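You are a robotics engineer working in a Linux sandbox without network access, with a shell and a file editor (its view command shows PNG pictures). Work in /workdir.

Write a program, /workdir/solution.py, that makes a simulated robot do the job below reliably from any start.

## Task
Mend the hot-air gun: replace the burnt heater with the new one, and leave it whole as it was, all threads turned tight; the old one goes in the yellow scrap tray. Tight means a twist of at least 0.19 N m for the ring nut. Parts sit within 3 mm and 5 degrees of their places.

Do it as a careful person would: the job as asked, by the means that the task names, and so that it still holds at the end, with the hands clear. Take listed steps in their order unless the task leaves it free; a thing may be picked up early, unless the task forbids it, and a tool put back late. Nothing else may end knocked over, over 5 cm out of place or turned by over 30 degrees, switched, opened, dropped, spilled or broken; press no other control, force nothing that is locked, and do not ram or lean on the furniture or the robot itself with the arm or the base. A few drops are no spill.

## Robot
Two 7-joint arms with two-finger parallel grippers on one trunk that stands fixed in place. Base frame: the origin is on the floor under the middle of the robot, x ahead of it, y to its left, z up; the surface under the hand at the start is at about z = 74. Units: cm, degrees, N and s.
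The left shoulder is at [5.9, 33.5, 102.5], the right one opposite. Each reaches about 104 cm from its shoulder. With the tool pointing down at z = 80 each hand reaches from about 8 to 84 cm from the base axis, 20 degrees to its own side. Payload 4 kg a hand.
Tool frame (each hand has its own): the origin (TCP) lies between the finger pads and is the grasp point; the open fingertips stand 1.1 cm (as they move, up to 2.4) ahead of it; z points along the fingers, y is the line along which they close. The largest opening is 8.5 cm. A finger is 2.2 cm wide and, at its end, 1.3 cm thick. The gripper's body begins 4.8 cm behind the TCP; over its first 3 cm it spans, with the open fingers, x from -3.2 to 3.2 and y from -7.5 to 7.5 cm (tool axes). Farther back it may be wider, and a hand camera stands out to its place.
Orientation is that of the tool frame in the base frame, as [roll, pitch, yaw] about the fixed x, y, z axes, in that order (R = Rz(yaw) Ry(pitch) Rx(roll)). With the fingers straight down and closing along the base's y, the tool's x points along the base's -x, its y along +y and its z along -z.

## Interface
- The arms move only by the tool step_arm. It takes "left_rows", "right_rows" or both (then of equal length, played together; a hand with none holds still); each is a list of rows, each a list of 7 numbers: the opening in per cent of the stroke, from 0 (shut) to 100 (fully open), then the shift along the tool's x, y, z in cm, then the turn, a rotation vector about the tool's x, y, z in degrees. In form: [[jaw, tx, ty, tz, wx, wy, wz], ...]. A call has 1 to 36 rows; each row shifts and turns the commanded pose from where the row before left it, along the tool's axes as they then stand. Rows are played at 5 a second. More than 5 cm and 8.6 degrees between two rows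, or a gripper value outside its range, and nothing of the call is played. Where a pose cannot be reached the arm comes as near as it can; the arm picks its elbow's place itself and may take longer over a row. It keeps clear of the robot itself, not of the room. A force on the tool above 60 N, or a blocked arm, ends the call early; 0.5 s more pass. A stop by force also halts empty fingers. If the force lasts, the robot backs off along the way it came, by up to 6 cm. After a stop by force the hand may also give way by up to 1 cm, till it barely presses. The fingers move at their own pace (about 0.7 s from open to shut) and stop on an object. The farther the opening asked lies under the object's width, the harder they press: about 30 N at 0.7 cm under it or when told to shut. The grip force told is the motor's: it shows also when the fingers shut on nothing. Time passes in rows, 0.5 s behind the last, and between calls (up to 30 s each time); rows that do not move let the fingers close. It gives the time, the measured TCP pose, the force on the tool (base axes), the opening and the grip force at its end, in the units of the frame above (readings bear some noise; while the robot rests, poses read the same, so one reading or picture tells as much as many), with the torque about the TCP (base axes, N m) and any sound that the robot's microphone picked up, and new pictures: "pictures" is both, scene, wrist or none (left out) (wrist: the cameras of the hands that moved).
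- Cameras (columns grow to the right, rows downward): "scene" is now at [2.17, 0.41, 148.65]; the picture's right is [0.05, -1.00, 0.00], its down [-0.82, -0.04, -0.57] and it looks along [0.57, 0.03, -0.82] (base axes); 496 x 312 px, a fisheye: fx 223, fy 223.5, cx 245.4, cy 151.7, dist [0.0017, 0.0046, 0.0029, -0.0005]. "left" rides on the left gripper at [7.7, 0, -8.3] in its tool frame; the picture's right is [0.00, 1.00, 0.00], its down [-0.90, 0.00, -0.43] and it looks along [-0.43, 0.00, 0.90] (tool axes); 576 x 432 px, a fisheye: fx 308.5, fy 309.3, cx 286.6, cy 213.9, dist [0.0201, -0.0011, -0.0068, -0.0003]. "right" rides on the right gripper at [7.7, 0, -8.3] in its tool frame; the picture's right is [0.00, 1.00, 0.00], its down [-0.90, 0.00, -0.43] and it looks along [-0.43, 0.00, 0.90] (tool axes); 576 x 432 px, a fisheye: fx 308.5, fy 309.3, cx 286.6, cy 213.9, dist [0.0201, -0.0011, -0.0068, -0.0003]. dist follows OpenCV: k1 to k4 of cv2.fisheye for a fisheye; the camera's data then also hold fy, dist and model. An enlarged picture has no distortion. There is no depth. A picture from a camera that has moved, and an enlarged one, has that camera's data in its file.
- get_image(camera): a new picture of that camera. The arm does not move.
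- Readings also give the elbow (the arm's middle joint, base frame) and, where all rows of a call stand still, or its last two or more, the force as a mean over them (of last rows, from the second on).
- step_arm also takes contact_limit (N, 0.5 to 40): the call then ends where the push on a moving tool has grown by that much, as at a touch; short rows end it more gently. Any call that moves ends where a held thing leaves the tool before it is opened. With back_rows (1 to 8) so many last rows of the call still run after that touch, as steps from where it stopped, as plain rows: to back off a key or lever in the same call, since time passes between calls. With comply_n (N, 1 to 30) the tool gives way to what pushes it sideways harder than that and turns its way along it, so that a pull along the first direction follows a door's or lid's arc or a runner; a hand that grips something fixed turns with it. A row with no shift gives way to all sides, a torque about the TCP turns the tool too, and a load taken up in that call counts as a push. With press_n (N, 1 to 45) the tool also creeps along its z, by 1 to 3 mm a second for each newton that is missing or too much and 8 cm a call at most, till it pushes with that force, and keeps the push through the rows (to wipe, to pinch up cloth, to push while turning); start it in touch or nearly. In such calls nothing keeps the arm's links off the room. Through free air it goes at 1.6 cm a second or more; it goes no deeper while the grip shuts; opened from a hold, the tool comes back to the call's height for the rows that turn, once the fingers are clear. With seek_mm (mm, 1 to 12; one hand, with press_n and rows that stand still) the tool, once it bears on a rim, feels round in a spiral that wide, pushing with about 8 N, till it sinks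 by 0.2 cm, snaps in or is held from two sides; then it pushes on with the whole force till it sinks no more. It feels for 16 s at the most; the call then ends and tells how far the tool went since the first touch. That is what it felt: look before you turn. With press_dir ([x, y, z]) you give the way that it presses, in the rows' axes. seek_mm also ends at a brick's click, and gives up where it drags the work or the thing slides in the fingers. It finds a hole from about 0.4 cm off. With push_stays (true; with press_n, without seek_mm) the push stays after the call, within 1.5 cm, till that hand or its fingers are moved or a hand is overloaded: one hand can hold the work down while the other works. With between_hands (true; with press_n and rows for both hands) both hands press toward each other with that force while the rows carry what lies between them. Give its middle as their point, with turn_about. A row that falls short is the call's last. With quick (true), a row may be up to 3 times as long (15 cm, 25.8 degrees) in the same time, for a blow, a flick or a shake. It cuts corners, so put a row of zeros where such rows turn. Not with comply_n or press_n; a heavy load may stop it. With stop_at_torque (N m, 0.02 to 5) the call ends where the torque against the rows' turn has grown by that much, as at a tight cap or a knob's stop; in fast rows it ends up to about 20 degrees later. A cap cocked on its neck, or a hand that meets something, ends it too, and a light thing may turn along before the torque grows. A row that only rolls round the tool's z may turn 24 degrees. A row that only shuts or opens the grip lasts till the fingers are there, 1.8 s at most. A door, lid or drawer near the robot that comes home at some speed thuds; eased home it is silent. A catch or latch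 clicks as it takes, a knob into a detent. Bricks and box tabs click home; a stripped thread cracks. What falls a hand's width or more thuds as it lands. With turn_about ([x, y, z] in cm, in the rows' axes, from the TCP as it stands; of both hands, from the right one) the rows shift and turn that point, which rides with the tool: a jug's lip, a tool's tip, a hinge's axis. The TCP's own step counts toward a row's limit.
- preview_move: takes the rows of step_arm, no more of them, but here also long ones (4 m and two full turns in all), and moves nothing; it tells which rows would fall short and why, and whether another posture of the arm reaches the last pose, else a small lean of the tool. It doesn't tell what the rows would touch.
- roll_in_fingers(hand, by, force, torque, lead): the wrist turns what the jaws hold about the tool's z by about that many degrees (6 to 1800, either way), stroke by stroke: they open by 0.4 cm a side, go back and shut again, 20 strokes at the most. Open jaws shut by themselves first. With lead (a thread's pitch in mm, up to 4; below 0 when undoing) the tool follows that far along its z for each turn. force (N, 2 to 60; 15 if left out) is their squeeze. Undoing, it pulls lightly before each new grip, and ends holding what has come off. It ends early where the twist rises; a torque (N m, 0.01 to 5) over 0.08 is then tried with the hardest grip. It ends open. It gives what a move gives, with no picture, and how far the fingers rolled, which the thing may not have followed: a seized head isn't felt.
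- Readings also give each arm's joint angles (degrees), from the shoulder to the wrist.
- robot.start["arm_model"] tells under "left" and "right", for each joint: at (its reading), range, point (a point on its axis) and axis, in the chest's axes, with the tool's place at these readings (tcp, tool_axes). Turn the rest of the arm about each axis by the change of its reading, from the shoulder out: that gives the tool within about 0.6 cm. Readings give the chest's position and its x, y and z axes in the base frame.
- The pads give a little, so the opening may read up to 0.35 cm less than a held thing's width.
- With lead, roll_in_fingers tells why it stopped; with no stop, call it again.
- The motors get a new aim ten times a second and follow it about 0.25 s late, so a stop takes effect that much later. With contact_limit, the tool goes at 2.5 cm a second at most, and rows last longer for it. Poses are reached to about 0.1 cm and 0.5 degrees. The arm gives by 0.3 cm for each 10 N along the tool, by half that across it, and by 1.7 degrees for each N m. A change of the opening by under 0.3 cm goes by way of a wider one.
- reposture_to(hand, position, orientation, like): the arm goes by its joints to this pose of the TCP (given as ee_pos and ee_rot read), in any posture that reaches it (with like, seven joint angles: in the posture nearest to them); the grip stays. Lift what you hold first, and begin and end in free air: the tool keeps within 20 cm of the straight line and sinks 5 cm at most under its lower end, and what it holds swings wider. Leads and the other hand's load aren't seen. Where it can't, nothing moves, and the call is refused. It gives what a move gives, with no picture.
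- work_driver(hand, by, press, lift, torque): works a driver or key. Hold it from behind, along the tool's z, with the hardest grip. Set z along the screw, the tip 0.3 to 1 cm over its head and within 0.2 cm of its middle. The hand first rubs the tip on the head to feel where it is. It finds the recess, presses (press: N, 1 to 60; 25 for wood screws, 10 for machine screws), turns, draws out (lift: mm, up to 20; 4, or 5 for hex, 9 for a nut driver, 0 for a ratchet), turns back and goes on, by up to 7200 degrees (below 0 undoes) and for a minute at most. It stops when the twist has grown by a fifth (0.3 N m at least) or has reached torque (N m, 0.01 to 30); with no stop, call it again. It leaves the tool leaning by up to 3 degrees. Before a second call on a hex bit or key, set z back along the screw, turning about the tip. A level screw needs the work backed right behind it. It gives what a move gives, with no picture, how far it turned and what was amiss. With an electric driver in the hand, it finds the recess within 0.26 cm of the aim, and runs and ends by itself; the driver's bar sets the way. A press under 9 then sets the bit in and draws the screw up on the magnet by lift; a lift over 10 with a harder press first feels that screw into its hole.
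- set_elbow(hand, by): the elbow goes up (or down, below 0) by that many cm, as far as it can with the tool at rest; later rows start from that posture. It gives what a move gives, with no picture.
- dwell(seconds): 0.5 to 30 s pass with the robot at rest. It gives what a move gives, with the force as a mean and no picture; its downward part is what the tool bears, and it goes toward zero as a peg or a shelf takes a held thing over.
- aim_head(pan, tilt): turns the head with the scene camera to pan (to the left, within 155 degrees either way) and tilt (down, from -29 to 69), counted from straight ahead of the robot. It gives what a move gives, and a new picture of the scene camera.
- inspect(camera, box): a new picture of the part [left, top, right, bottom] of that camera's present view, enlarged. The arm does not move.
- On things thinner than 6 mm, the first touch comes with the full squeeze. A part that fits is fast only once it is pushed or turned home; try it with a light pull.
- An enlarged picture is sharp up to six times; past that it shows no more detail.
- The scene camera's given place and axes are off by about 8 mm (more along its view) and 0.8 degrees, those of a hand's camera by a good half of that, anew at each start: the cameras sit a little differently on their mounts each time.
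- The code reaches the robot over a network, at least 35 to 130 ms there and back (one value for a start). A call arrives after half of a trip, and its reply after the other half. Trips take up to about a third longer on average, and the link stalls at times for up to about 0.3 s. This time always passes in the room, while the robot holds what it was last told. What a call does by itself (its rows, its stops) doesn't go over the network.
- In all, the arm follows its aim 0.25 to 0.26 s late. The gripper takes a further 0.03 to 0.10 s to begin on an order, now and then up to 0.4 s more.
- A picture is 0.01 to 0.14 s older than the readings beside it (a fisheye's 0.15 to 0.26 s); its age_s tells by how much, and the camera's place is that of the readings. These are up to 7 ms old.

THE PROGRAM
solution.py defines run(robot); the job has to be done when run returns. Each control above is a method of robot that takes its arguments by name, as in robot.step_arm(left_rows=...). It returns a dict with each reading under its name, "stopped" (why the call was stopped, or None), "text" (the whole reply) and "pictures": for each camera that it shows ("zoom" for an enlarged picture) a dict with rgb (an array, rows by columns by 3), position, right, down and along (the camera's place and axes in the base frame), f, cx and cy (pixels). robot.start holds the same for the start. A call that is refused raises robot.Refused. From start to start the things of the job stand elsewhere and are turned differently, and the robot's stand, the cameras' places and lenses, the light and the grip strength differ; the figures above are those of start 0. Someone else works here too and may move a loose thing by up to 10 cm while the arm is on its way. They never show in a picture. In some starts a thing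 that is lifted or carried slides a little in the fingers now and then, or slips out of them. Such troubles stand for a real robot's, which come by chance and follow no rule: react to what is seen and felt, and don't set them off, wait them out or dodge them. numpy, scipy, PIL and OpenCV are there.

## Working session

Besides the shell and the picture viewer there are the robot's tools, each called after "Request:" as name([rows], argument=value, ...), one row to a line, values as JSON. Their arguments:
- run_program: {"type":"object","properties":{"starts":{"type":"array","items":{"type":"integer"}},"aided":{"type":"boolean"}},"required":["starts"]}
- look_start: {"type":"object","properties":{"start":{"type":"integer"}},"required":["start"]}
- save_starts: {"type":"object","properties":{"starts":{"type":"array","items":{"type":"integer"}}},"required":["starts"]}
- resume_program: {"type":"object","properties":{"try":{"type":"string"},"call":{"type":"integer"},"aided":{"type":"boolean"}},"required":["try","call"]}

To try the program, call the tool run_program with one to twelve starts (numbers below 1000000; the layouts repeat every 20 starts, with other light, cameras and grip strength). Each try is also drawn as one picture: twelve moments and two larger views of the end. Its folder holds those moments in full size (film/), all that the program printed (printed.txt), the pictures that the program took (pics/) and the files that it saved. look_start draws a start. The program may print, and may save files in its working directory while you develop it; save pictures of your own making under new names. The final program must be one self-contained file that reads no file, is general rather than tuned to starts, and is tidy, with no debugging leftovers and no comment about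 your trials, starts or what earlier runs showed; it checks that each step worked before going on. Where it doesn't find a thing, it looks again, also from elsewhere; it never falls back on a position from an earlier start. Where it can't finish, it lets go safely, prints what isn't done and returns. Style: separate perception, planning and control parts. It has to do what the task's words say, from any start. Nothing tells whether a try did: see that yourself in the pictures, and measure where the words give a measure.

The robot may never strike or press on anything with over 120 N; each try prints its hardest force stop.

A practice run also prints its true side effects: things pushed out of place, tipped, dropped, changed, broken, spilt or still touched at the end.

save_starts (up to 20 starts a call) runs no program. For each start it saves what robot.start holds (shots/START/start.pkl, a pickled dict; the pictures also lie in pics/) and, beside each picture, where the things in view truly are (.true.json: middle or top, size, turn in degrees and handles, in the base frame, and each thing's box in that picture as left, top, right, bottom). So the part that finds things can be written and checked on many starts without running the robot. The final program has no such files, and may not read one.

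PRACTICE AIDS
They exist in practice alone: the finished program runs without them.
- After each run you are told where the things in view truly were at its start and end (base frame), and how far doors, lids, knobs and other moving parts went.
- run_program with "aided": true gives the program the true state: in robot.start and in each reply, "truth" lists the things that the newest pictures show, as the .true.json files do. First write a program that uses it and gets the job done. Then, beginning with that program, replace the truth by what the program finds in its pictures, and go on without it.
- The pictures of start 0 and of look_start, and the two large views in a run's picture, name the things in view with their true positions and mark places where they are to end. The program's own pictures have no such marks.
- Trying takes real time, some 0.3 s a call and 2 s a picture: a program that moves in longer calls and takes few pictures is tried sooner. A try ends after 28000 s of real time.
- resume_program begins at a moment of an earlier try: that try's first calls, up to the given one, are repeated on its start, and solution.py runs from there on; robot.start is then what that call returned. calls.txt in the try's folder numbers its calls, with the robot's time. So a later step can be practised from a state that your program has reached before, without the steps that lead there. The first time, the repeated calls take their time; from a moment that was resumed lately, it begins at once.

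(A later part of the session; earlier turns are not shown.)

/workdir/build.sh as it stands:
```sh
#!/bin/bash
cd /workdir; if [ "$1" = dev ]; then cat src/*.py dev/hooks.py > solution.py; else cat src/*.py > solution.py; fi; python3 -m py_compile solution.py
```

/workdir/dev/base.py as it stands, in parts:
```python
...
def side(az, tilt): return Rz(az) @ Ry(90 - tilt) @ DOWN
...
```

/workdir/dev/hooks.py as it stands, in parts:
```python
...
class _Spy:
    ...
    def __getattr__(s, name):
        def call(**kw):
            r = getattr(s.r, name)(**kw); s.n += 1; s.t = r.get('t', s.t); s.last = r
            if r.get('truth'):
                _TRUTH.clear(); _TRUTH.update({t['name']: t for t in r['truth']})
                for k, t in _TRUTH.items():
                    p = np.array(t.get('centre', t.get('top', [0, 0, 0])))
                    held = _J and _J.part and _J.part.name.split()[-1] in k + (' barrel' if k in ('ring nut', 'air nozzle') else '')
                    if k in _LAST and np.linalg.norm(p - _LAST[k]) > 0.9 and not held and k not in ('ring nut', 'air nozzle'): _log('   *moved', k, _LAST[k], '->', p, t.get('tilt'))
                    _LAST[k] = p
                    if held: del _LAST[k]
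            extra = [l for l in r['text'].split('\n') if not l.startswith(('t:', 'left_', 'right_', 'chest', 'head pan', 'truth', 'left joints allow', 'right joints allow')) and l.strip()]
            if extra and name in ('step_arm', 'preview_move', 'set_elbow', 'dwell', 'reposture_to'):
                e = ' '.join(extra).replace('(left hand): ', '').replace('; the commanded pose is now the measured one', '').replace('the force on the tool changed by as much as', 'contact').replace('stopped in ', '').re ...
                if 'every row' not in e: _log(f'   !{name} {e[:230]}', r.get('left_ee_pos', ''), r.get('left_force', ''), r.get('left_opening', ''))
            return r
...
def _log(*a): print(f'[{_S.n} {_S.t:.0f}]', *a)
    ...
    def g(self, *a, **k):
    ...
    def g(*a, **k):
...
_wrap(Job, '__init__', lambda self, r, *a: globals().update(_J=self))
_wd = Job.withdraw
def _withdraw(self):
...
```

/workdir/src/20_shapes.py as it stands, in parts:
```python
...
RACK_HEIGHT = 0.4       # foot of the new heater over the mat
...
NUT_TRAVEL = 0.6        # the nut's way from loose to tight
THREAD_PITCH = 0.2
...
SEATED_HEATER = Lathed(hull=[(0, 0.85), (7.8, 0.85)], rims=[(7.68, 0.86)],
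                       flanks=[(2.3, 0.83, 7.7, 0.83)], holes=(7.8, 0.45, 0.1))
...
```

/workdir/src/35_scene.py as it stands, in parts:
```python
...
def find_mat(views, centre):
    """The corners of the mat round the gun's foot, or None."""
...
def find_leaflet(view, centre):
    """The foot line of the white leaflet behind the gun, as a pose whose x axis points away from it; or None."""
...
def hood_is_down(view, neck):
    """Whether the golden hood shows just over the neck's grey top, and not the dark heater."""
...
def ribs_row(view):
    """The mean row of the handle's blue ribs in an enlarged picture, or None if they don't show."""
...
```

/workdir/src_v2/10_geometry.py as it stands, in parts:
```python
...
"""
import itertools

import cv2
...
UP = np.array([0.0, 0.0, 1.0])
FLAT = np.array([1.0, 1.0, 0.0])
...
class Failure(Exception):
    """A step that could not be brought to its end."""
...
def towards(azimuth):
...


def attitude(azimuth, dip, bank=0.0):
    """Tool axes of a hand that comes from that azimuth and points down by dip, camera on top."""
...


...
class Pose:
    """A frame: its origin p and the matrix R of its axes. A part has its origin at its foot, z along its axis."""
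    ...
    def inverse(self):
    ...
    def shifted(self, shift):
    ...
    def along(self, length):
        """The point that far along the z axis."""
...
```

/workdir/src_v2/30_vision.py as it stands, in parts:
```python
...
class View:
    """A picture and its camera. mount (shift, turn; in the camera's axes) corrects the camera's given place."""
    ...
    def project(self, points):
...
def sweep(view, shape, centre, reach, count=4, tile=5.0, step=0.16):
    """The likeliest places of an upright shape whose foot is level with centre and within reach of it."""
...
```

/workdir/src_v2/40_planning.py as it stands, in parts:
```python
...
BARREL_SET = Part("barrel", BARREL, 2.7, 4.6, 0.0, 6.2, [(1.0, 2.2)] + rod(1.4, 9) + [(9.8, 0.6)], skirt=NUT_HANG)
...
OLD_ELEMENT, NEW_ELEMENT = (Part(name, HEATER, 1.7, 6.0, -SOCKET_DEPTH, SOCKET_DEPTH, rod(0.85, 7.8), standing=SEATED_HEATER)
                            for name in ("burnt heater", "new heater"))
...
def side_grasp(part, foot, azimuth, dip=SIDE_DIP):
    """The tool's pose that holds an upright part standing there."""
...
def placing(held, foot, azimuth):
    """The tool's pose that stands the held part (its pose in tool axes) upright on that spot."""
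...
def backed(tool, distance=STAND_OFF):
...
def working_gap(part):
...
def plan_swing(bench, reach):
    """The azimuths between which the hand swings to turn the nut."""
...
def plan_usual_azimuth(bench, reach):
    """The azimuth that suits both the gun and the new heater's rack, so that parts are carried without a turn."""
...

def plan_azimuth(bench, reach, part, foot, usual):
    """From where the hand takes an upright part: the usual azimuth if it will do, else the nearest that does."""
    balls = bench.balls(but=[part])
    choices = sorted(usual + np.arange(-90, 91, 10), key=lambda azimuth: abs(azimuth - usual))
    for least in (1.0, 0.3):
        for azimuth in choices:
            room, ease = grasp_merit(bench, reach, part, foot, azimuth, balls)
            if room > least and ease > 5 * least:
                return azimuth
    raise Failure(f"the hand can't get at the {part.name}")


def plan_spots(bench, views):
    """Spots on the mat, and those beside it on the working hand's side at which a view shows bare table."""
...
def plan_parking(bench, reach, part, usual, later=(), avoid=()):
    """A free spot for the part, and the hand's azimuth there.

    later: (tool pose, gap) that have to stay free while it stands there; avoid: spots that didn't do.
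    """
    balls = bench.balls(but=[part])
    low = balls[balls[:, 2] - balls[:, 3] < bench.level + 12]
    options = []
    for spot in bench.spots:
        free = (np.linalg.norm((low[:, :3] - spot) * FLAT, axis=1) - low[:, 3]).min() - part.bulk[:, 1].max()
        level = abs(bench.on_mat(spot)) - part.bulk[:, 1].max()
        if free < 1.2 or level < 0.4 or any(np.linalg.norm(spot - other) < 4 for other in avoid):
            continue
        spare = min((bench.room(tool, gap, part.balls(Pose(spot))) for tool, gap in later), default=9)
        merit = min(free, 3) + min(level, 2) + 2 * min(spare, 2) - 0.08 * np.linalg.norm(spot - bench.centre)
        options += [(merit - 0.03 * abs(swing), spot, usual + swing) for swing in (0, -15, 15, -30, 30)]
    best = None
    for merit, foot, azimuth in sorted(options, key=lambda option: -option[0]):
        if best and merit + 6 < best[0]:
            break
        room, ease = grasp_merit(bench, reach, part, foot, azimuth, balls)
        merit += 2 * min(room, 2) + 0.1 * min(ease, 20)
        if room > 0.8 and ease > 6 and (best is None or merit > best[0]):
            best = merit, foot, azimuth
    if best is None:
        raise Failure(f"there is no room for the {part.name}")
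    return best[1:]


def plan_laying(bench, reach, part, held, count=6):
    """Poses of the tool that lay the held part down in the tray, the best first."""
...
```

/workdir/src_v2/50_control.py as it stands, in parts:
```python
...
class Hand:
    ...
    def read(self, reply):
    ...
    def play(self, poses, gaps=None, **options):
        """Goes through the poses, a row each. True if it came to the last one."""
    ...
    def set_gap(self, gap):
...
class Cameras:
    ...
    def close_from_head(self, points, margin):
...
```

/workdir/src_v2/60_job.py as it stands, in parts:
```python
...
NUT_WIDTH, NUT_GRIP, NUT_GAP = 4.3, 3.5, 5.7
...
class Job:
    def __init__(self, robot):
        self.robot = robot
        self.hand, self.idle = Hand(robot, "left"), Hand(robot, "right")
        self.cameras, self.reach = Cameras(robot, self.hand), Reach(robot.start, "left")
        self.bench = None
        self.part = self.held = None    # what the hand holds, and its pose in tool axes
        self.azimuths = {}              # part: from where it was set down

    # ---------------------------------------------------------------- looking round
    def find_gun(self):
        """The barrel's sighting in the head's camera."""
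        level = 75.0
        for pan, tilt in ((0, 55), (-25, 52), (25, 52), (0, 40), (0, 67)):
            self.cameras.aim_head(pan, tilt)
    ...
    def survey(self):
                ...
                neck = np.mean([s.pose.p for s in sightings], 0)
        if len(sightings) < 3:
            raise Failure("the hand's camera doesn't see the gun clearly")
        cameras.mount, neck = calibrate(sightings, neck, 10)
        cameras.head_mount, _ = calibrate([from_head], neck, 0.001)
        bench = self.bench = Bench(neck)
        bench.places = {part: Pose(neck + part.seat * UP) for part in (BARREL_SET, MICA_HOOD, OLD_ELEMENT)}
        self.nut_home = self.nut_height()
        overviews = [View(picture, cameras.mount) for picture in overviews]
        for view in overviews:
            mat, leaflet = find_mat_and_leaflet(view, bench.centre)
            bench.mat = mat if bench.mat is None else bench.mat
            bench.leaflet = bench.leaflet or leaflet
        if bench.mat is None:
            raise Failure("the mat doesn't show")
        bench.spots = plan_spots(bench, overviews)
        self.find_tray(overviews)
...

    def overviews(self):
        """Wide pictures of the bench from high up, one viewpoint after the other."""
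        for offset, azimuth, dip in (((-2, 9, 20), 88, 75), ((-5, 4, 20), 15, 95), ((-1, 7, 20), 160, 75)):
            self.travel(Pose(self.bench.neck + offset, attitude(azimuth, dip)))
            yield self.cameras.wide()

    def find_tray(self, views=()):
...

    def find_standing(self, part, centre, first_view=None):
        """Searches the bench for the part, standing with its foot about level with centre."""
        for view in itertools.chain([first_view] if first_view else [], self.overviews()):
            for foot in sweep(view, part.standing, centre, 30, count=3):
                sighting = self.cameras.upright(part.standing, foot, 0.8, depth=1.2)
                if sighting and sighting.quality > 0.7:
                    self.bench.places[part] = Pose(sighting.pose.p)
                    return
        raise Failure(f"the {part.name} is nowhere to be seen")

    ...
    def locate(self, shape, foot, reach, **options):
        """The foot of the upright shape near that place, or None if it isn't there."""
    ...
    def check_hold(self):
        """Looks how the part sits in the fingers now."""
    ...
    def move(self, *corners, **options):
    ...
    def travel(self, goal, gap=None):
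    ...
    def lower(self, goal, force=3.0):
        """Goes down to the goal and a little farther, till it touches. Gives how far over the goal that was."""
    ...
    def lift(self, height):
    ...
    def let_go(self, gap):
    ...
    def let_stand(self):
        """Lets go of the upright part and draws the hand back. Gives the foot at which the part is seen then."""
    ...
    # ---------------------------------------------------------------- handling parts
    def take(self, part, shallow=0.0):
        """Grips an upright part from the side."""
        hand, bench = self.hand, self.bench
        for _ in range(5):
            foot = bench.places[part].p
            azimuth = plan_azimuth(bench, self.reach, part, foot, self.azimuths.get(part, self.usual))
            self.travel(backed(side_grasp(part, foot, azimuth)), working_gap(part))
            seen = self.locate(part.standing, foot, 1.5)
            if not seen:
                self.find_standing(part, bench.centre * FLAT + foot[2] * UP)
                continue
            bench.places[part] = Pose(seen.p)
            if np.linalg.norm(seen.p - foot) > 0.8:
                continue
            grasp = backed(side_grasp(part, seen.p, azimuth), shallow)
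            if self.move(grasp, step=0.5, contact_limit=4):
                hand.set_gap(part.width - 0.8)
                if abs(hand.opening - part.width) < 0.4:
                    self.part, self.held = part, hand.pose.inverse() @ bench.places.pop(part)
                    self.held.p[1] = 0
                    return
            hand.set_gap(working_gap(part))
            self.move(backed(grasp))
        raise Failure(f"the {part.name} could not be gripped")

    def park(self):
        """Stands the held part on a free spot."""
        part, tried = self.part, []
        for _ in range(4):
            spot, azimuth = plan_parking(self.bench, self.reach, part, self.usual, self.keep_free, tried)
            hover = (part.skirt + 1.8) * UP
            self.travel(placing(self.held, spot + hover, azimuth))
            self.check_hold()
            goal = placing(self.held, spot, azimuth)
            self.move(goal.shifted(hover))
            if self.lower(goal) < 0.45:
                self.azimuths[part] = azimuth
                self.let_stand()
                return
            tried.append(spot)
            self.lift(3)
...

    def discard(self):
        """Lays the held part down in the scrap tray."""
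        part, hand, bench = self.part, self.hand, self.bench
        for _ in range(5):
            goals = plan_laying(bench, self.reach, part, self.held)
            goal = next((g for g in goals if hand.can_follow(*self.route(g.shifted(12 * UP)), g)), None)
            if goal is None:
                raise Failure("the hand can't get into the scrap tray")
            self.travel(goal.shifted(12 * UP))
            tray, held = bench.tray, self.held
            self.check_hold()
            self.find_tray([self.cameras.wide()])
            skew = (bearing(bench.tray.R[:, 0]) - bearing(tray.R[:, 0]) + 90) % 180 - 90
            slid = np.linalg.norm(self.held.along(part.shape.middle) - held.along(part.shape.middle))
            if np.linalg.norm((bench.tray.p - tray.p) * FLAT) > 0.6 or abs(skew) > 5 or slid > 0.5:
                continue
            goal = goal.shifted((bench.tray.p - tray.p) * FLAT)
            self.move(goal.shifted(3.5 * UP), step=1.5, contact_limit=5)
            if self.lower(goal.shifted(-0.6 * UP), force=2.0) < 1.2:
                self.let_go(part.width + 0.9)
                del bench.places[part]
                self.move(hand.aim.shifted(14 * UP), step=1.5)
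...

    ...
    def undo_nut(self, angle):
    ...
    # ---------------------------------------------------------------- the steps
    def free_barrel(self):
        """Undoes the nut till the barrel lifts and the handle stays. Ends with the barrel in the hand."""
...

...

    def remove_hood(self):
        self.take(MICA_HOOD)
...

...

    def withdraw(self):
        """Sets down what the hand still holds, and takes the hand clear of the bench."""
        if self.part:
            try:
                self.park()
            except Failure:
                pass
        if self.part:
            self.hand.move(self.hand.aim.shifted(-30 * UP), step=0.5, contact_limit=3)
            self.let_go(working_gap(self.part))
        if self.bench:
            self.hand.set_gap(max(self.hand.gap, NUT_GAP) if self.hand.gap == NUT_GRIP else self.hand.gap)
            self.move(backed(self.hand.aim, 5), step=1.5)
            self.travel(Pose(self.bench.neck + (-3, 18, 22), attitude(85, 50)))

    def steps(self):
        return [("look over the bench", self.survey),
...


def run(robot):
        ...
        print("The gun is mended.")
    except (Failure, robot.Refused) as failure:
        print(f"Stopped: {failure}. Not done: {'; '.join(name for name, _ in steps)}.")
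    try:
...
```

```bash
cd /workdir && python3 - <<'EOF'
def sub(path, old, new):
    s = open(path).read(); assert s.count(old) == 1, (path, old, s.count(old)); open(path, 'w').write(s.replace(old, new))
def between(path, a, b, new):
    s = open(path).read(); i, j = s.index(a), s.index(b); assert i < j; open(path, 'w').write(s[:i] + new + s[j:])
P, J = 'src/40_planning.py', 'src/60_job.py'

sub(P, '''def plan_azimuth(bench, reach, part, foot, usual):
    """From where the hand takes an upright part: the usual azimuth if it will do, else the nearest that does."""
    balls = bench.balls(but=[part])
    choices = sorted(usual + np.arange(-90, 91, 10), key=lambda azimuth: abs(azimuth - usual))
''', '''def plan_azimuth(bench, reach, part, foot, wanted, blocked=()):
    """From where the hand gets at an upright part: the wanted azimuth if it will do, else the nearest that does."""
    balls = bench.balls(but=[part])
    choices = sorted(wanted + np.arange(-90, 91, 10), key=lambda azimuth: abs(azimuth - wanted))
    choices = [azimuth for azimuth in choices if all(abs(azimuth - other) > 15 for other in blocked)]
''')
sub(P, "merit = min(free, 3) + min(level, 2) + 2 * min(spare, 2) - 0.08 * np.linalg.norm(spot - bench.centre)",
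       "merit = min(free, 3) + min(level, 2) + 2 * min(spare, 2.5) - 8 * (spare < 1.1)\n        merit -= 0.08 * np.linalg.norm(spot - bench.centre)")

sub(J, '''        self.bench = None
        self.part = self.held = None    # what the hand holds, and its pose in tool axes
        self.azimuths = {}              # part: from where it was set down
''', '''        self.bench = None
        self.usual = self.swing = None  # the azimuth that the hand works from, and its range at the nut
        self.nut_home = None            # height of the tight nut over the neck
        self.keep_free = []             # (pose, gap) of the hand that parked parts must leave room for
        self.mate = None                # foot of the uppermost part in the gun
        self.part = self.held = None    # what the hand holds, and its pose in tool axes
        self.unturned = None            # the azimuth at which the held part is turned as it was at first
        self.turns = {}                 # part: by how much it stands turned
''')
between(J, "        overviews = [View(picture, cameras.mount) for picture in overviews]", "    def overviews(self):", '''        self.map_bench([View(picture, cameras.mount) for picture in overviews])
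        self.usual = plan_usual_azimuth(bench, self.reach)
        self.swing = plan_swing(bench, self.reach)

    def map_bench(self, views):
        """Finds the leaflet, the mat, the tray and the new heater in these two wide views, or else in further ones."""
        bench = self.bench
        bench.leaflet = find_leaflet(views[1], bench.centre) or find_leaflet(views[0], bench.centre)
        bench.mat = find_mat(views, bench.centre)
        if bench.mat is None:
            bench.mat = find_mat(list(self.overviews()), bench.centre)
        if bench.mat is None:
            raise Failure("the mat is nowhere to be seen")
        bench.spots = plan_spots(bench, views)
        self.find_tray(views)
        level = bench.centre + RACK_HEIGHT * UP
        feet = [foot for view in views for foot in sweep(view, SEATED_HEATER, level, 30, count=1)]
        if len(feet) == 2 and np.linalg.norm(feet[0] - feet[1]) < 1:
            bench.places[NEW_ELEMENT] = Pose(np.mean(feet, 0))
        else:
            self.find_standing(NEW_ELEMENT, level)
        bench.rack = bench.places[NEW_ELEMENT].p

''')
sub(J, '''    def find_standing(self, part, centre, first_view=None):''', '''    def find_standing(self, part, centre):''')
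sub(J, "for view in itertools.chain([first_view] if first_view else [], self.overviews()):", "for view in self.overviews():")

between(J, "    def take(self, part, shallow=0.0):", "    def discard(self):", '''    def take(self, part, shallow=0.0):
        """Grips an upright part from the side."""
        hand, bench = self.hand, self.bench
        turned, blocked = self.turns.get(part, 0), []
        for _ in range(6):
            foot = bench.places[part].p
            azimuth = plan_azimuth(bench, self.reach, part, foot, self.usual + turned, blocked)
            self.travel(backed(side_grasp(part, foot, azimuth)), working_gap(part))
            seen = self.locate(part.standing, foot, 1.5)
            if not seen:
                self.find_standing(part, bench.centre * FLAT + foot[2] * UP)
                continue
            bench.places[part] = Pose(seen.p)
            if np.linalg.norm(seen.p - foot) > 0.8:
                continue
            grasp = backed(side_grasp(part, seen.p, azimuth), shallow)
            if self.move(grasp, step=0.5, contact_limit=4):
                hand.set_gap(part.width - 0.8)
                if abs(hand.opening - part.width) < 0.4:
                    self.part, self.held = part, hand.pose.inverse() @ bench.places.pop(part)
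                    self.held.p[1], self.unturned = 0, azimuth - turned
                    return
                hand.set_gap(working_gap(part))
            elif hand.reply["stopped"]:
                blocked.append(azimuth)
            self.move(backed(grasp))
        raise Failure(f"the {part.name} could not be gripped")

    def park(self):
        """Stands the held part on a free spot."""
        part, tried = self.part, []
        for _ in range(4):
            spot, azimuth = plan_parking(self.bench, self.reach, part, self.usual, self.keep_free, tried)
            hover = (part.skirt + 1.8) * UP
            self.travel(placing(self.held, spot + hover, azimuth))
            self.check_hold()
            goal = placing(self.held, spot, azimuth)
            self.move(goal.shifted(hover))
            if self.lower(goal) < 0.45:
                self.turns[part] = azimuth - self.unturned
                self.let_stand()
                return
            tried.append(spot)
            self.lift(3)
        raise Failure(f"the {part.name} could not be set down")

    def fit(self):
        """Slides the held part down into or over what is on top of the gun. True if it sits there then."""
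        part, hand, bench = self.part, self.hand, self.bench
        home = self.mate * FLAT + (bench.neck[2] + part.seat) * UP
        hover = (part.engage + part.skirt + 1.0) * UP
        azimuth = plan_azimuth(bench, self.reach, part, home, self.unturned)
        self.turns[part] = azimuth - self.unturned
        self.travel(placing(self.held, home + hover, azimuth))
        for attempt in range(10):
            self.check_hold()
            trial = 0.0 if attempt < 2 else 0.12 + 0.1 * (attempt > 5)
            goal = placing(self.held, home + trial * towards(90 * attempt + 45 * (attempt > 5)), azimuth)
            self.move(goal.shifted(hover), step=0.5)
            left = self.lower(goal)
            if 0.25 < left < part.engage - 0.7:
                left = self.lower(Pose(hand.aim.p * FLAT + goal.p[2] * UP, hand.aim.R), force=6.0)
            if left < 0.25:
                foot = self.let_stand()
                if abs(foot[2] - home[2]) > 0.3:
                    return False
                self.mate = foot
                return True
            self.move(Pose(hand.aim.p * FLAT + (goal.p + hover)[2] * UP, hand.aim.R), step=1.0)
        raise Failure(f"the {part.name} doesn't go into its place")

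''')

between(J, "    def free_barrel(self):", "    def remove_hood(self):", '''    def barrel_is_free(self):
        """Lifts the held barrel a little and looks whether the handle stays behind."""
        ribs = self.bench.neck - 4.5 * UP
        before = self.cameras.close_from_head([ribs], 5)
        self.move(self.hand.aim.shifted(1.2 * UP), step=0.4)
        rows = [ribs_row(view) for view in (before, self.cameras.close_from_head([ribs], 5))]
        pixels = before.project(np.array([ribs, ribs + 1.2 * UP]))[:, 1]
        return None in rows or rows[0] - rows[1] < 0.5 * (pixels[0] - pixels[1])

    def raise_barrel(self, height):
        """Lifts the barrel and shakes the mica hood down if that comes along. True if the hood is down then."""
        neck, stage = self.bench.neck, self.hand.aim.shifted(height * UP)
        self.move(stage, step=0.8)
        for stray in (0, 0.12, 0.2, 0.3):
            if stray:
                star = [stage.shifted(side * stray * towards(a)) for a in (0, 90, 45, 135) for side in (1, 0, -1, 0)]
                self.hand.play(star + [stage])
            if hood_is_down(self.cameras.close_from_head([neck], 5), neck):
                return True
        return False

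    def remove_barrel(self):
        bench = self.bench
        grasp = side_grasp(NEW_ELEMENT, bench.rack, self.usual)
        held = backed(side_grasp(OLD_ELEMENT, np.zeros(3), self.usual), 0.8).inverse()
        self.keep_free = [(pose, working_gap(NEW_ELEMENT)) for pose in (grasp, backed(grasp))]
        self.keep_free += [(pose, 2.6) for pose in plan_laying(bench, self.reach, OLD_ELEMENT, held, 1)]
        for angle in (360 * NUT_TRAVEL / THREAD_PITCH + 90, 200, 200, 200, 200):
            self.undo_nut(angle)
            self.take(BARREL_SET)
            seated = self.hand.aim
            if self.barrel_is_free() and self.raise_barrel(3.2) and self.raise_barrel(4.0):
                self.lift(0.6)
                return self.park()
            self.lower(seated)
            self.let_stand()
        raise Failure("the barrel doesn't come off")

''')

between(J, "    def withdraw(self):", "    def steps(self):", '''    def withdraw(self):
        """Sets down what the hand still holds, and takes the hand clear of the bench."""
        hand = self.hand
        if self.part:
            with contextlib.suppress(Failure):
                self.park()
        if self.part:
            hand.move(hand.aim.shifted(-30 * UP), step=0.5, contact_limit=3)
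            self.let_go(working_gap(self.part))
        if hand.gap == NUT_GRIP:
            hand.set_gap(NUT_GAP)
        if self.bench:
            self.move(backed(hand.aim, 5), step=1.5)
            self.travel(Pose(self.bench.neck + (-3, 18, 22), attitude(85, 50)))

''')
sub(J, '''    except (Failure, robot.Refused) as failure:
        print(f"Stopped''', '''    except Exception as failure:
        print(f"Stopped''')
sub(J, '''    except (Failure, robot.Refused) as failure:
        print(f"The hand''', '''    except Exception as failure:
        print(f"The hand''')
sub('src/10_geometry.py', "import itertools\n", "import contextlib\nimport itertools\n")
sub('dev/hooks.py', "and k not in ('ring nut', 'air nozzle'): _log", "and k not in ('ring nut', 'air nozzle', 'heat shield ring'): _log")
sub('dev/hooks.py', "_wd = Job.withdraw", '''def _steps(self, f=Job.steps):
    import traceback
    def guard(g):
        def h():
            try: g()
            except Exception: _log(traceback.format_exc().replace('\\n', '\\n[ ')); raise
        return h
    return [(n, guard(g)) for n, g in f(self)]
Job.steps = _steps
_wd = Job.withdraw''')
EOF
./build.sh dev && cd dev && python3 t_plan.py
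```

```text
[  5.92  33.53 102.48] 42.078571743822295 31.43882154279959 30.95000807754337
0 [53.3 -2.5] (62, 106) 88 [ 1.5 10.5] 88 [ 2.19 47.31] | [ 4.5 16.5] 88 [ 1.99 48.1 ] lay (array([142., 100.,   0.]), 49) 1.7 2.6
1 [48.3 -2.5] (62, 98) 85 [ 1.5 10.5] 85 [ 2.19 39.96] | [ 4.5 16.5] 85 [ 1.99 48.  ] lay (array([ 90., 100.,   0.]), 29) 0.8 2.1
2 [53.3 -7.5] (62, 108) 88 [ 1.5 10.5] 88 [ 2.19 47.09] | [ 4.5 16.5] 88 [ 1.99 50.18] lay (array([  4., 100.,   0.]), 46) 2.1 3.7
3 [53.3  2.5] (62, 106) 88 [ 1.5 10.5] 88 [ 2.19 48.63] | [ 4.5 16.5] 88 [ 1.99 45.22] lay (array([ 90., 100.,   0.]), 32) 0.8 2.2
4 [63.3 -2.5] (62, 112) 88 [ 1.5 10.5] 88 [ 2.19 38.1 ] | [ 4.5 16.5] 88 [ 1.99 28.76] lay (array([270., 100.,   0.]), 33) 1.1 2.2
5 [53.3 -7.5] (62, 108) 88 [ 1.5 10.5] 88 [ 2.15 47.09] | [ 4.5 16.5] 88 [ 1.99 50.18] lay (array([261., 100.,   0.]), 27) 2.8 4.6
6 [58.3  2.5] (62, 112) 88 [ 1.5 10.5] 88 [ 2.19 45.3 ] | [ 4.5 16.5] 88 [ 1.99 36.24] lay (array([ 22., 100.,   0.]), 32) 1.4 3.9
7 [48.3  2.5] (62, 98) 88 [ 1.5 10.5] 88 [ 2.19 38.23] | [ 4.5 16.5] 88 [ 1.99 47.44] lay (array([104.,  90.,   0.]), 38) 3.7 5.7
8 [53.3 -7.5] (62, 108) 88 [ 1.5 10.5] 88 [ 2.19 47.09] | [ 4.5 16.5] 88 [ 1.99 50.18] lay (array([ 80., 100.,   0.]), 45) 1.5 3.6
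9 [53.3 -2.5] (62, 106) 88 [ 1.5 12. ] 88 [ 1.97 47.59] | [ 7.5 16.5] 88 [ 1.86 43.  ] lay (array([276.,  90.,   0.]), 32) 2.4 5.9
10 [53.3  2.5] (62, 106) 88 [ 1.5 10.5] 88 [ 2.19 48.63] | [ 4.5 16.5] 88 [ 1.99 45.22] lay (array([ 90., 100.,   0.]), 32) 1.4 3.1
11 [53.3  2.5] (62, 106) 88 [ 1.5 10.5] 88 [ 2.19 48.63] | [ 4.5 16.5] 88 [ 1.99 45.22] lay (array([ 90., 100.,   0.]), 32) 1.3 2.8
12 [48.3  2.5] (62, 98) 88 [ 1.5 10.5] 88 [ 2.19 38.23] | [ 4.5 16.5] 88 [ 1.99 47.44] lay (array([ 97., 100.,   0.]), 26) 3.1 4.9
13 [58.3  2.5] (62, 112) 88 [ 1.5 10.5] 88 [ 2.19 45.3 ] | [ 4.5 16.5] 88 [ 1.99 36.24] lay (array([129.,  90.,   0.]), 54) 1.9 3.7
14 [53.3 -7.5] (62, 108) 88 [ 1.5 10.5] 88 [ 2.19 47.09] | [ 4.5 16.5] 88 [ 1.99 50.18] lay (array([280., 100.,   0.]), 30) 2.6 4.4
15 [48.3  2.5] (62, 98) 88 [ 1.5 10.5] 88 [ 2.19 38.23] | [ 4.5 16.5] 88 [ 1.99 47.44] lay (array([ 90., 100.,   0.]), 38) 1.1 3.1
16 [53.3 -7.5] (62, 108) 88 [ 1.5 10.5] 88 [ 2.19 47.09] | [ 4.5 16.5] 88 [ 1.99 50.18] lay (array([113.,  90.,   0.]), 43) 1.8 3.7
17 [58.3  2.5] (62, 112) 88 [ 1.5 10.5] 88 [ 2.19 45.3 ] | [ 4.5 16.5] 88 [ 1.99 36.24] lay (array([-14., 100.,   0.]), 29) 1.7 3.9
18 [48.3 -2.5] (62, 98) 85 [ 1.5 24. ] 85 [ 1.29 46.26] | [-12.   22.5] 85 [ 1.09 20.54] lay (array([182., 100.,   0.]), 47) 2.5 13.9
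19 [58.3  2.5] (62, 112) 88 [ 1.5 24. ] 88 [ 1.29 35.43] | [-12.   22.5] 88 [ 1.09 39.61] lay (array([172., 100.,   0.]), 28) 1.9 12.2
```

Request:
run_program(starts=[17,18,29,30,31,36,39,40,43,44,45,52])

```text
start 17: the program ran to its end; ended at 528 s after 240 calls; force stops 0; side effects: none; picture: runs/020_start17/film.png
truly, at the start (base frame, cm): new heater middle [50.3, 14.5, 79.2], turned -90.0 degrees; steel barrel middle [58.3, 2.5, 92.4], turned -90.0 degrees; air nozzle middle [58.3, 2.5, 97.0], turned -90.0 degrees; ring nut middle [58.3, 2.5, 89.0], turned -90.0 degrees; scrap yellow top [45.8, 6.8, 75.3], turned -14.0 degrees; yellow scrap tray middle [45.8, 6.8, 76.1], turned -14.0 degrees; hot-air gun handle middle [58.3, 2.5, 82.0], turned -90.0 degrees
truly, at the end (base frame, cm): new heater middle [48.9, 15.0, 79.2], turned -83.0 degrees; steel barrel middle [58.5, 4.2, 92.4], turned -76.0 degrees; air nozzle middle [58.5, 4.2, 97.0], turned -76.0 degrees; ring nut middle [58.5, 4.1, 89.6], turned 46.0 degrees; scrap yellow top [45.4, 6.8, 75.3], turned -6.0 degrees; hot-air gun handle middle [58.5, 4.1, 82.0], turned -83.0 degrees; hot-air gun board middle [57.5, 4.0, 76.5], turned -82.0 degrees; yellow scrap tray middle [45.4, 6.8, 76.1], turned -6.0 degrees; hot-air gun leaflet middle [87.9, 29.0, 87.3], turned -77.0 degrees
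Stopped: the barrel doesn't come off. Not done: take off the ring nut and the barrel; take off the mica hood; put the burnt heater in the scrap tray; fit the ne

start 18: the program ran to its end; ended at 566 s after 266 calls; force stops 0; side effects: none; picture: runs/020_start18/film.png
truly, at the start (base frame, cm): new heater middle [40.3, 9.5, 79.2], turned -90.0 degrees; steel barrel middle [48.3, -2.5, 92.4], turned -90.0 degrees; air nozzle middle [48.3, -2.5, 97.0], turned -90.0 degrees; ring nut middle [48.3, -2.5, 89.0], turned -90.0 degrees; scrap yellow top [49.7, 9.1, 75.3], turned -178.0 degrees; hot-air gun handle middle [48.3, -2.5, 82.0], turned -90.0 degrees; hot-air gun board middle [47.3, -2.5, 76.5], turned -90.0 degrees
truly, at the end (base frame, cm): new heater middle [48.3, -2.5, 90.7], turned -93.0 degrees; mica hood middle [48.4, -2.5, 91.7], turned -85.0 degrees; steel barrel middle [48.4, -2.5, 92.4], turned -88.0 degrees; heat shield ring middle [48.4, -2.5, 89.3], turned -93.0 degrees; air nozzle middle [48.4, -2.5, 97.0], turned -88.0 degrees; ring nut middle [48.3, -2.5, 89.0], turned 30.0 degrees; burnt heater middle [49.8, 9.5, 76.2], turned -87.0 degrees; scrap yellow top [49.7, 9.1, 75.3], turned -178.0 degrees; hot-air gun handle middle [48.3, -2.5, 82.0], turned -92.0 degrees; yellow scrap tray middle [49.7, 9.1, 76.1], turned -178.0 degrees; hot-air gun board middle [47.3, -2.5, 76.5], turned -90.0 degrees; hot-air gun leaflet middle [75.7, 18.1, 87.3], turned -97.0 degrees
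The gun is mended.

start 29: the program ran to its end; ended at 499 s after 239 calls; force stops 0; side effects: none; picture: runs/020_start29/film.png
truly, at the start (base frame, cm): new heater middle [45.3, 9.5, 79.2], turned -90.0 degrees; steel barrel middle [53.3, -2.5, 92.4], turned -90.0 degrees; air nozzle middle [53.3, -2.5, 97.0], turned -90.0 degrees; ring nut middle [53.3, -2.5, 89.0], turned -90.0 degrees; scrap yellow top [62.8, 0.5, 75.3], turned -84.0 degrees; hot-air gun handle middle [53.3, -2.5, 82.0], turned -90.0 degrees
truly, at the end (base frame, cm): new heater middle [53.3, -2.5, 90.7], turned -96.0 degrees; mica hood middle [53.3, -2.6, 91.7], turned -88.0 degrees; steel barrel middle [53.3, -2.5, 92.4], turned -88.0 degrees; heat shield ring middle [53.3, -2.5, 89.3], turned -88.0 degrees; air nozzle middle [53.3, -2.5, 97.0], turned -88.0 degrees; ring nut middle [53.3, -2.5, 89.0], turned 29.0 degrees; burnt heater middle [63.2, 0.6, 76.2], turned -174.0 degrees; scrap yellow top [62.8, 0.5, 75.3], turned -84.0 degrees; hot-air gun handle middle [53.3, -2.5, 82.0], turned -91.0 degrees; yellow scrap tray middle [62.8, 0.5, 76.1], turned -84.0 degrees; hot-air gun board middle [52.3, -2.5, 76.5], turned -90.0 degrees; hot-air gun leaflet middle [83.6, 21.6, 87.3], turned -96.0 degrees
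The gun is mended.

start 30: the program ran to its end; ended at 479 s after 233 calls; force stops 0; side effects: none; picture: runs/020_start30/film.png
truly, at the start (base frame, cm): new heater middle [45.3, 14.5, 79.2], turned -90.0 degrees; steel barrel middle [53.3, 2.5, 92.4], turned -90.0 degrees; air nozzle middle [53.3, 2.5, 97.0], turned -90.0 degrees; ring nut middle [53.3, 2.5, 89.0], turned -90.0 degrees; scrap yellow top [44.7, -10.3, 75.3], turned -90.0 degrees; hot-air gun handle middle [53.3, 2.5, 82.0], turned -90.0 degrees
truly, at the end (base frame, cm): new heater middle [53.3, 2.5, 90.7], turned -90.0 degrees; steel barrel middle [53.3, 2.5, 92.4], turned -84.0 degrees; heat shield ring middle [53.4, 2.5, 89.3], turned -81.0 degrees; air nozzle middle [53.3, 2.5, 97.0], turned -84.0 degrees; ring nut middle [53.3, 2.5, 89.0], turned 29.0 degrees; burnt heater middle [44.5, -10.5, 76.1], turned 0.0 degrees; scrap yellow top [44.7, -10.3, 75.3], turned -90.0 degrees; hot-air gun handle middle [53.3, 2.5, 82.0], turned -91.0 degrees; hot-air gun board middle [52.3, 2.5, 76.5], turned -90.0 degrees; hot-air gun leaflet middle [84.4, 19.5, 87.3], turned -97.0 degrees
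The gun is mended.

start 31: the program ran to its end; ended at 496 s after 246 calls; force stops 0; side effects: none; picture: runs/020_start31/film.png
truly, at the start (base frame, cm): new heater middle [45.3, 14.5, 79.2], turned -90.0 degrees; steel barrel middle [53.3, 2.5, 92.4], turned -90.0 degrees; air nozzle middle [53.3, 2.5, 97.0], turned -90.0 degrees; ring nut middle [53.3, 2.5, 89.0], turned -90.0 degrees; scrap yellow top [44.7, -10.3, 75.3], turned -90.0 degrees; hot-air gun handle middle [53.3, 2.5, 82.0], turned -90.0 degrees; yellow scrap tray middle [44.7, -10.3, 76.1], turned -90.0 degrees; hot-air gun board middle [52.3, 2.5, 76.5], turned -90.0 degrees
truly, at the end (base frame, cm): new heater middle [53.3, 2.5, 90.7], turned -92.0 degrees; mica hood middle [53.4, 2.5, 91.7], turned -83.0 degrees; steel barrel middle [53.3, 2.5, 92.4], turned -89.0 degrees; heat shield ring middle [53.4, 2.5, 89.3], turned -92.0 degrees; air nozzle middle [53.3, 2.5, 97.0], turned -89.0 degrees; ring nut middle [53.3, 2.5, 89.0], turned 27.0 degrees; burnt heater middle [44.5, -10.0, 76.1], turned 0.0 degrees; scrap yellow top [44.7, -10.3, 75.3], turned -90.0 degrees; hot-air gun handle middle [53.3, 2.5, 82.0], turned -91.0 degrees; hot-air gun board middle [52.3, 2.5, 76.5], turned -90.0 degrees; hot-air gun leaflet middle [82.3, 16.2, 87.3], turned -97.0 degrees
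The gun is mended.

start 36: the program ran to its end; ended at 499 s after 243 calls; force stops 0; side effects: none; picture: runs/020_start36/film.png
truly, at the start (base frame, cm): new heater middle [45.3, 4.5, 79.2], turned -90.0 degrees; steel barrel middle [53.3, -7.5, 92.4], turned -90.0 degrees; air nozzle middle [53.3, -7.5, 97.0], turned -90.0 degrees; ring nut middle [53.3, -7.5, 89.0], turned -90.0 degrees; scrap yellow top [42.2, -8.8, 75.3], turned 113.0 degrees
truly, at the end (base frame, cm): new heater middle [53.2, -7.5, 90.7], turned -89.0 degrees; mica hood middle [53.2, -7.4, 91.7], turned -90.0 degrees; steel barrel middle [53.2, -7.5, 92.4], turned -91.0 degrees; heat shield ring middle [53.2, -7.5, 89.3], turned -91.0 degrees; air nozzle middle [53.2, -7.5, 97.0], turned -91.0 degrees; ring nut middle [53.3, -7.5, 89.0], turned 29.0 degrees; burnt heater middle [42.5, -9.8, 76.2], turned -158.0 degrees; scrap yellow top [42.2, -8.8, 75.3], turned 113.0 degrees; hot-air gun handle middle [53.3, -7.5, 82.0], turned -92.0 degrees; hot-air gun board middle [52.3, -7.5, 76.5], turned -90.0 degrees; yellow scrap tray middle [42.2, -8.8, 76.1], turned 113.0 degrees
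The gun is mended.

start 39: the program ran to its end; ended at 607 s after 278 calls; force stops 0; side effects: none; picture: runs/020_start39/film.png
truly, at the start (base frame, cm): new heater middle [50.3, 14.5, 79.2], turned -90.0 degrees; steel barrel middle [58.3, 2.5, 92.4], turned -90.0 degrees; air nozzle middle [58.3, 2.5, 97.0], turned -90.0 degrees; ring nut middle [58.3, 2.5, 89.0], turned -90.0 degrees; scrap yellow top [61.9, 12.4, 75.3], turned -8.0 degrees; hot-air gun handle middle [58.3, 2.5, 82.0], turned -90.0 degrees
truly, at the end (base frame, cm): new heater middle [58.2, 2.5, 90.7], turned -90.0 degrees; mica hood middle [58.2, 2.5, 91.7], turned -91.0 degrees; steel barrel middle [58.3, 2.5, 92.4], turned -89.0 degrees; heat shield ring middle [58.2, 2.5, 89.3], turned -97.0 degrees; air nozzle middle [58.3, 2.5, 97.0], turned -89.0 degrees; ring nut middle [58.3, 2.5, 89.0], turned -118.0 degrees; burnt heater middle [61.5, 11.8, 76.2], turned 82.0 degrees; scrap yellow top [61.9, 12.4, 75.3], turned -8.0 degrees; hot-air gun handle middle [58.3, 2.5, 82.0], turned -92.0 degrees; yellow scrap tray middle [61.9, 12.4, 76.1], turned -8.0 degrees; hot-air gun board middle [57.3, 2.5, 76.5], turned -90.0 degrees; hot-air gun leaflet middle [89.8, 22.3, 87.3], turned -94.0 degrees
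The gun is mended.

start 40: the program ran to its end; ended at 567 s after 274 calls; force stops 0; side effects: none; picture: runs/020_start40/film.png
truly, at the start (base frame, cm): new heater middle [45.3, 9.5, 79.2], turned -90.0 degrees; steel barrel middle [53.3, -2.5, 92.4], turned -90.0 degrees; air nozzle middle [53.3, -2.5, 97.0], turned -90.0 degrees; ring nut middle [53.3, -2.5, 89.0], turned -90.0 degrees; scrap yellow top [40.4, -0.2, 75.3], turned -38.0 degrees; hot-air gun handle middle [53.3, -2.5, 82.0], turned -90.0 degrees; yellow scrap tray middle [40.4, -0.2, 76.1], turned -38.0 degrees; hot-air gun board middle [52.3, -2.5, 76.5], turned -90.0 degrees
truly, at the end (base frame, cm): new heater middle [53.2, -2.4, 90.7], turned -90.0 degrees; mica hood middle [53.3, -2.4, 91.7], turned -92.0 degrees; steel barrel middle [53.3, -2.3, 92.4], turned -92.0 degrees; heat shield ring middle [53.2, -2.4, 89.3], turned -108.0 degrees; air nozzle middle [53.3, -2.3, 97.0], turned -92.0 degrees; ring nut middle [53.2, -2.3, 89.0], turned 85.0 degrees; burnt heater middle [39.8, -0.2, 76.2], turned 52.0 degrees; scrap yellow top [40.3, -0.1, 75.3], turned -38.0 degrees; hot-air gun handle middle [53.2, -2.3, 82.0], turned -91.0 degrees; yellow scrap tray middle [40.3, -0.1, 76.1], turned -38.0 degrees; hot-air gun board middle [52.2, -2.3, 76.5], turned -90.0 degrees; hot-air gun leaflet middle [82.0, 16.4, 87.3], turned -83.0 degrees
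The gun is mended.

start 43: the program ran to its end; ended at 479 s after 234 calls; force stops 0; side effects: none; picture: runs/020_start43/film.png
truly, at the start (base frame, cm): new heater middle [45.3, 14.5, 79.2], turned -90.0 degrees; steel barrel middle [53.3, 2.5, 92.4], turned -90.0 degrees; air nozzle middle [53.3, 2.5, 97.0], turned -90.0 degrees; ring nut middle [53.3, 2.5, 89.0], turned -90.0 degrees; scrap yellow top [44.7, -10.3, 75.3], turned -90.0 degrees; hot-air gun handle middle [53.3, 2.5, 82.0], turned -90.0 degrees; yellow scrap tray middle [44.7, -10.3, 76.1], turned -90.0 degrees; hot-air gun board middle [52.3, 2.5, 76.5], turned -90.0 degrees
truly, at the end (base frame, cm): new heater middle [53.3, 2.5, 90.7], turned -93.0 degrees; mica hood middle [53.3, 2.5, 91.7], turned -90.0 degrees; steel barrel middle [53.4, 2.5, 92.4], turned -91.0 degrees; heat shield ring middle [53.3, 2.4, 89.3], turned -95.0 degrees; air nozzle middle [53.4, 2.5, 97.0], turned -91.0 degrees; ring nut middle [53.3, 2.5, 89.0], turned 28.0 degrees; burnt heater middle [44.7, -10.0, 76.2], turned 1.0 degrees; scrap yellow top [44.7, -10.3, 75.3], turned -90.0 degrees; hot-air gun handle middle [53.3, 2.5, 82.0], turned -92.0 degrees; hot-air gun board middle [52.3, 2.5, 76.5], turned -90.0 degrees; hot-air gun leaflet middle [82.3, 29.3, 87.3], turned -80.0 degrees
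The gun is mended.

start 44: the program ran to its end; ended at 523 s after 236 calls; force stops 0; side effects: none; picture: runs/020_start44/film.png
truly, at the start (base frame, cm): new heater middle [55.3, 9.5, 79.2], turned -90.0 degrees; steel barrel middle [63.3, -2.5, 92.4], turned -90.0 degrees; air nozzle middle [63.3, -2.5, 97.0], turned -90.0 degrees; ring nut middle [63.3, -2.5, 89.0], turned -90.0 degrees; scrap yellow top [54.7, -15.3, 75.3], turned -90.0 degrees
truly, at the end (base frame, cm): new heater middle [63.3, -2.5, 90.7], turned -91.0 degrees; mica hood middle [63.4, -2.5, 91.7], turned -87.0 degrees; steel barrel middle [63.4, -2.5, 92.4], turned -89.0 degrees; heat shield ring middle [63.4, -2.5, 89.3], turned -94.0 degrees; air nozzle middle [63.4, -2.5, 97.0], turned -89.0 degrees; ring nut middle [63.3, -2.5, 89.0], turned 26.0 degrees; burnt heater middle [54.8, -15.3, 76.2], turned -180.0 degrees; scrap yellow top [54.7, -15.3, 75.3], turned -90.0 degrees; hot-air gun handle middle [63.3, -2.5, 82.0], turned -91.0 degrees; hot-air gun board middle [62.3, -2.5, 76.5], turned -90.0 degrees; hot-air gun leaflet middle [91.3, 19.1, 87.3], turned -89.0 degrees
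The gun is mended.

start 45: the program ran to its end; ended at 511 s after 243 calls; force stops 0; side effects: none; picture: runs/020_start45/film.png
truly, at the start (base frame, cm): new heater middle [45.3, 4.5, 79.2], turned -90.0 degrees; steel barrel middle [53.3, -7.5, 92.4], turned -90.0 degrees; air nozzle middle [53.3, -7.5, 97.0], turned -90.0 degrees; ring nut middle [53.3, -7.5, 89.0], turned -90.0 degrees; scrap yellow top [62.2, -6.7, 75.3], turned 81.0 degrees; hot-air gun handle middle [53.3, -7.5, 82.0], turned -90.0 degrees
truly, at the end (base frame, cm): new heater middle [53.4, -7.5, 90.7], turned -91.0 degrees; mica hood middle [53.4, -7.5, 91.7], turned -88.0 degrees; steel barrel middle [53.3, -7.5, 92.4], turned -92.0 degrees; heat shield ring middle [53.4, -7.5, 89.3], turned -86.0 degrees; air nozzle middle [53.3, -7.5, 97.0], turned -92.0 degrees; ring nut middle [53.3, -7.5, 89.0], turned 29.0 degrees; burnt heater middle [62.6, -6.7, 76.1], turned 172.0 degrees; scrap yellow top [62.2, -6.7, 75.3], turned 81.0 degrees; hot-air gun handle middle [53.3, -7.5, 82.0], turned -92.0 degrees; hot-air gun board middle [52.3, -7.5, 76.5], turned -90.0 degrees; yellow scrap tray middle [62.2, -6.7, 76.1], turned 81.0 degrees; hot-air gun leaflet middle [84.2, 16.3, 87.3], turned -100.0 degrees
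The gun is mended.

start 52: the program ran to its end; ended at 531 s after 263 calls; force stops 0; side effects: none; picture: runs/020_start52/film.png
truly, at the start (base frame, cm): new heater middle [40.3, 14.5, 79.2], turned -90.0 degrees; steel barrel middle [48.3, 2.5, 92.4], turned -90.0 degrees; air nozzle middle [48.3, 2.5, 97.0], turned -90.0 degrees; ring nut middle [48.3, 2.5, 89.0], turned -90.0 degrees; scrap yellow top [56.4, -0.1, 75.3], turned -83.0 degrees; hot-air gun handle middle [48.3, 2.5, 82.0], turned -90.0 degrees
truly, at the end (base frame, cm): mica hood middle [48.3, 2.5, 91.7], turned -74.0 degrees; steel barrel middle [48.3, 2.5, 92.4], turned -88.0 degrees; heat shield ring middle [48.4, 2.5, 89.3], turned -91.0 degrees; air nozzle middle [48.3, 2.5, 97.0], turned -88.0 degrees; ring nut middle [48.3, 2.5, 89.0], turned 4.0 degrees; burnt heater middle [56.6, -1.2, 76.2], turned 8.0 degrees; scrap yellow top [56.4, -0.1, 75.3], turned -83.0 degrees; hot-air gun handle middle [48.3, 2.5, 82.0], turned -92.0 degrees; hot-air gun board middle [47.3, 2.5, 76.5], turned -90.0 degrees; hot-air gun leaflet middle [74.6, 27.5, 87.3], turned -90.0 degrees; yellow scrap tray middle [56.4, -0.1, 76.1], turned -83.0 degrees
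The gun is mended.
```

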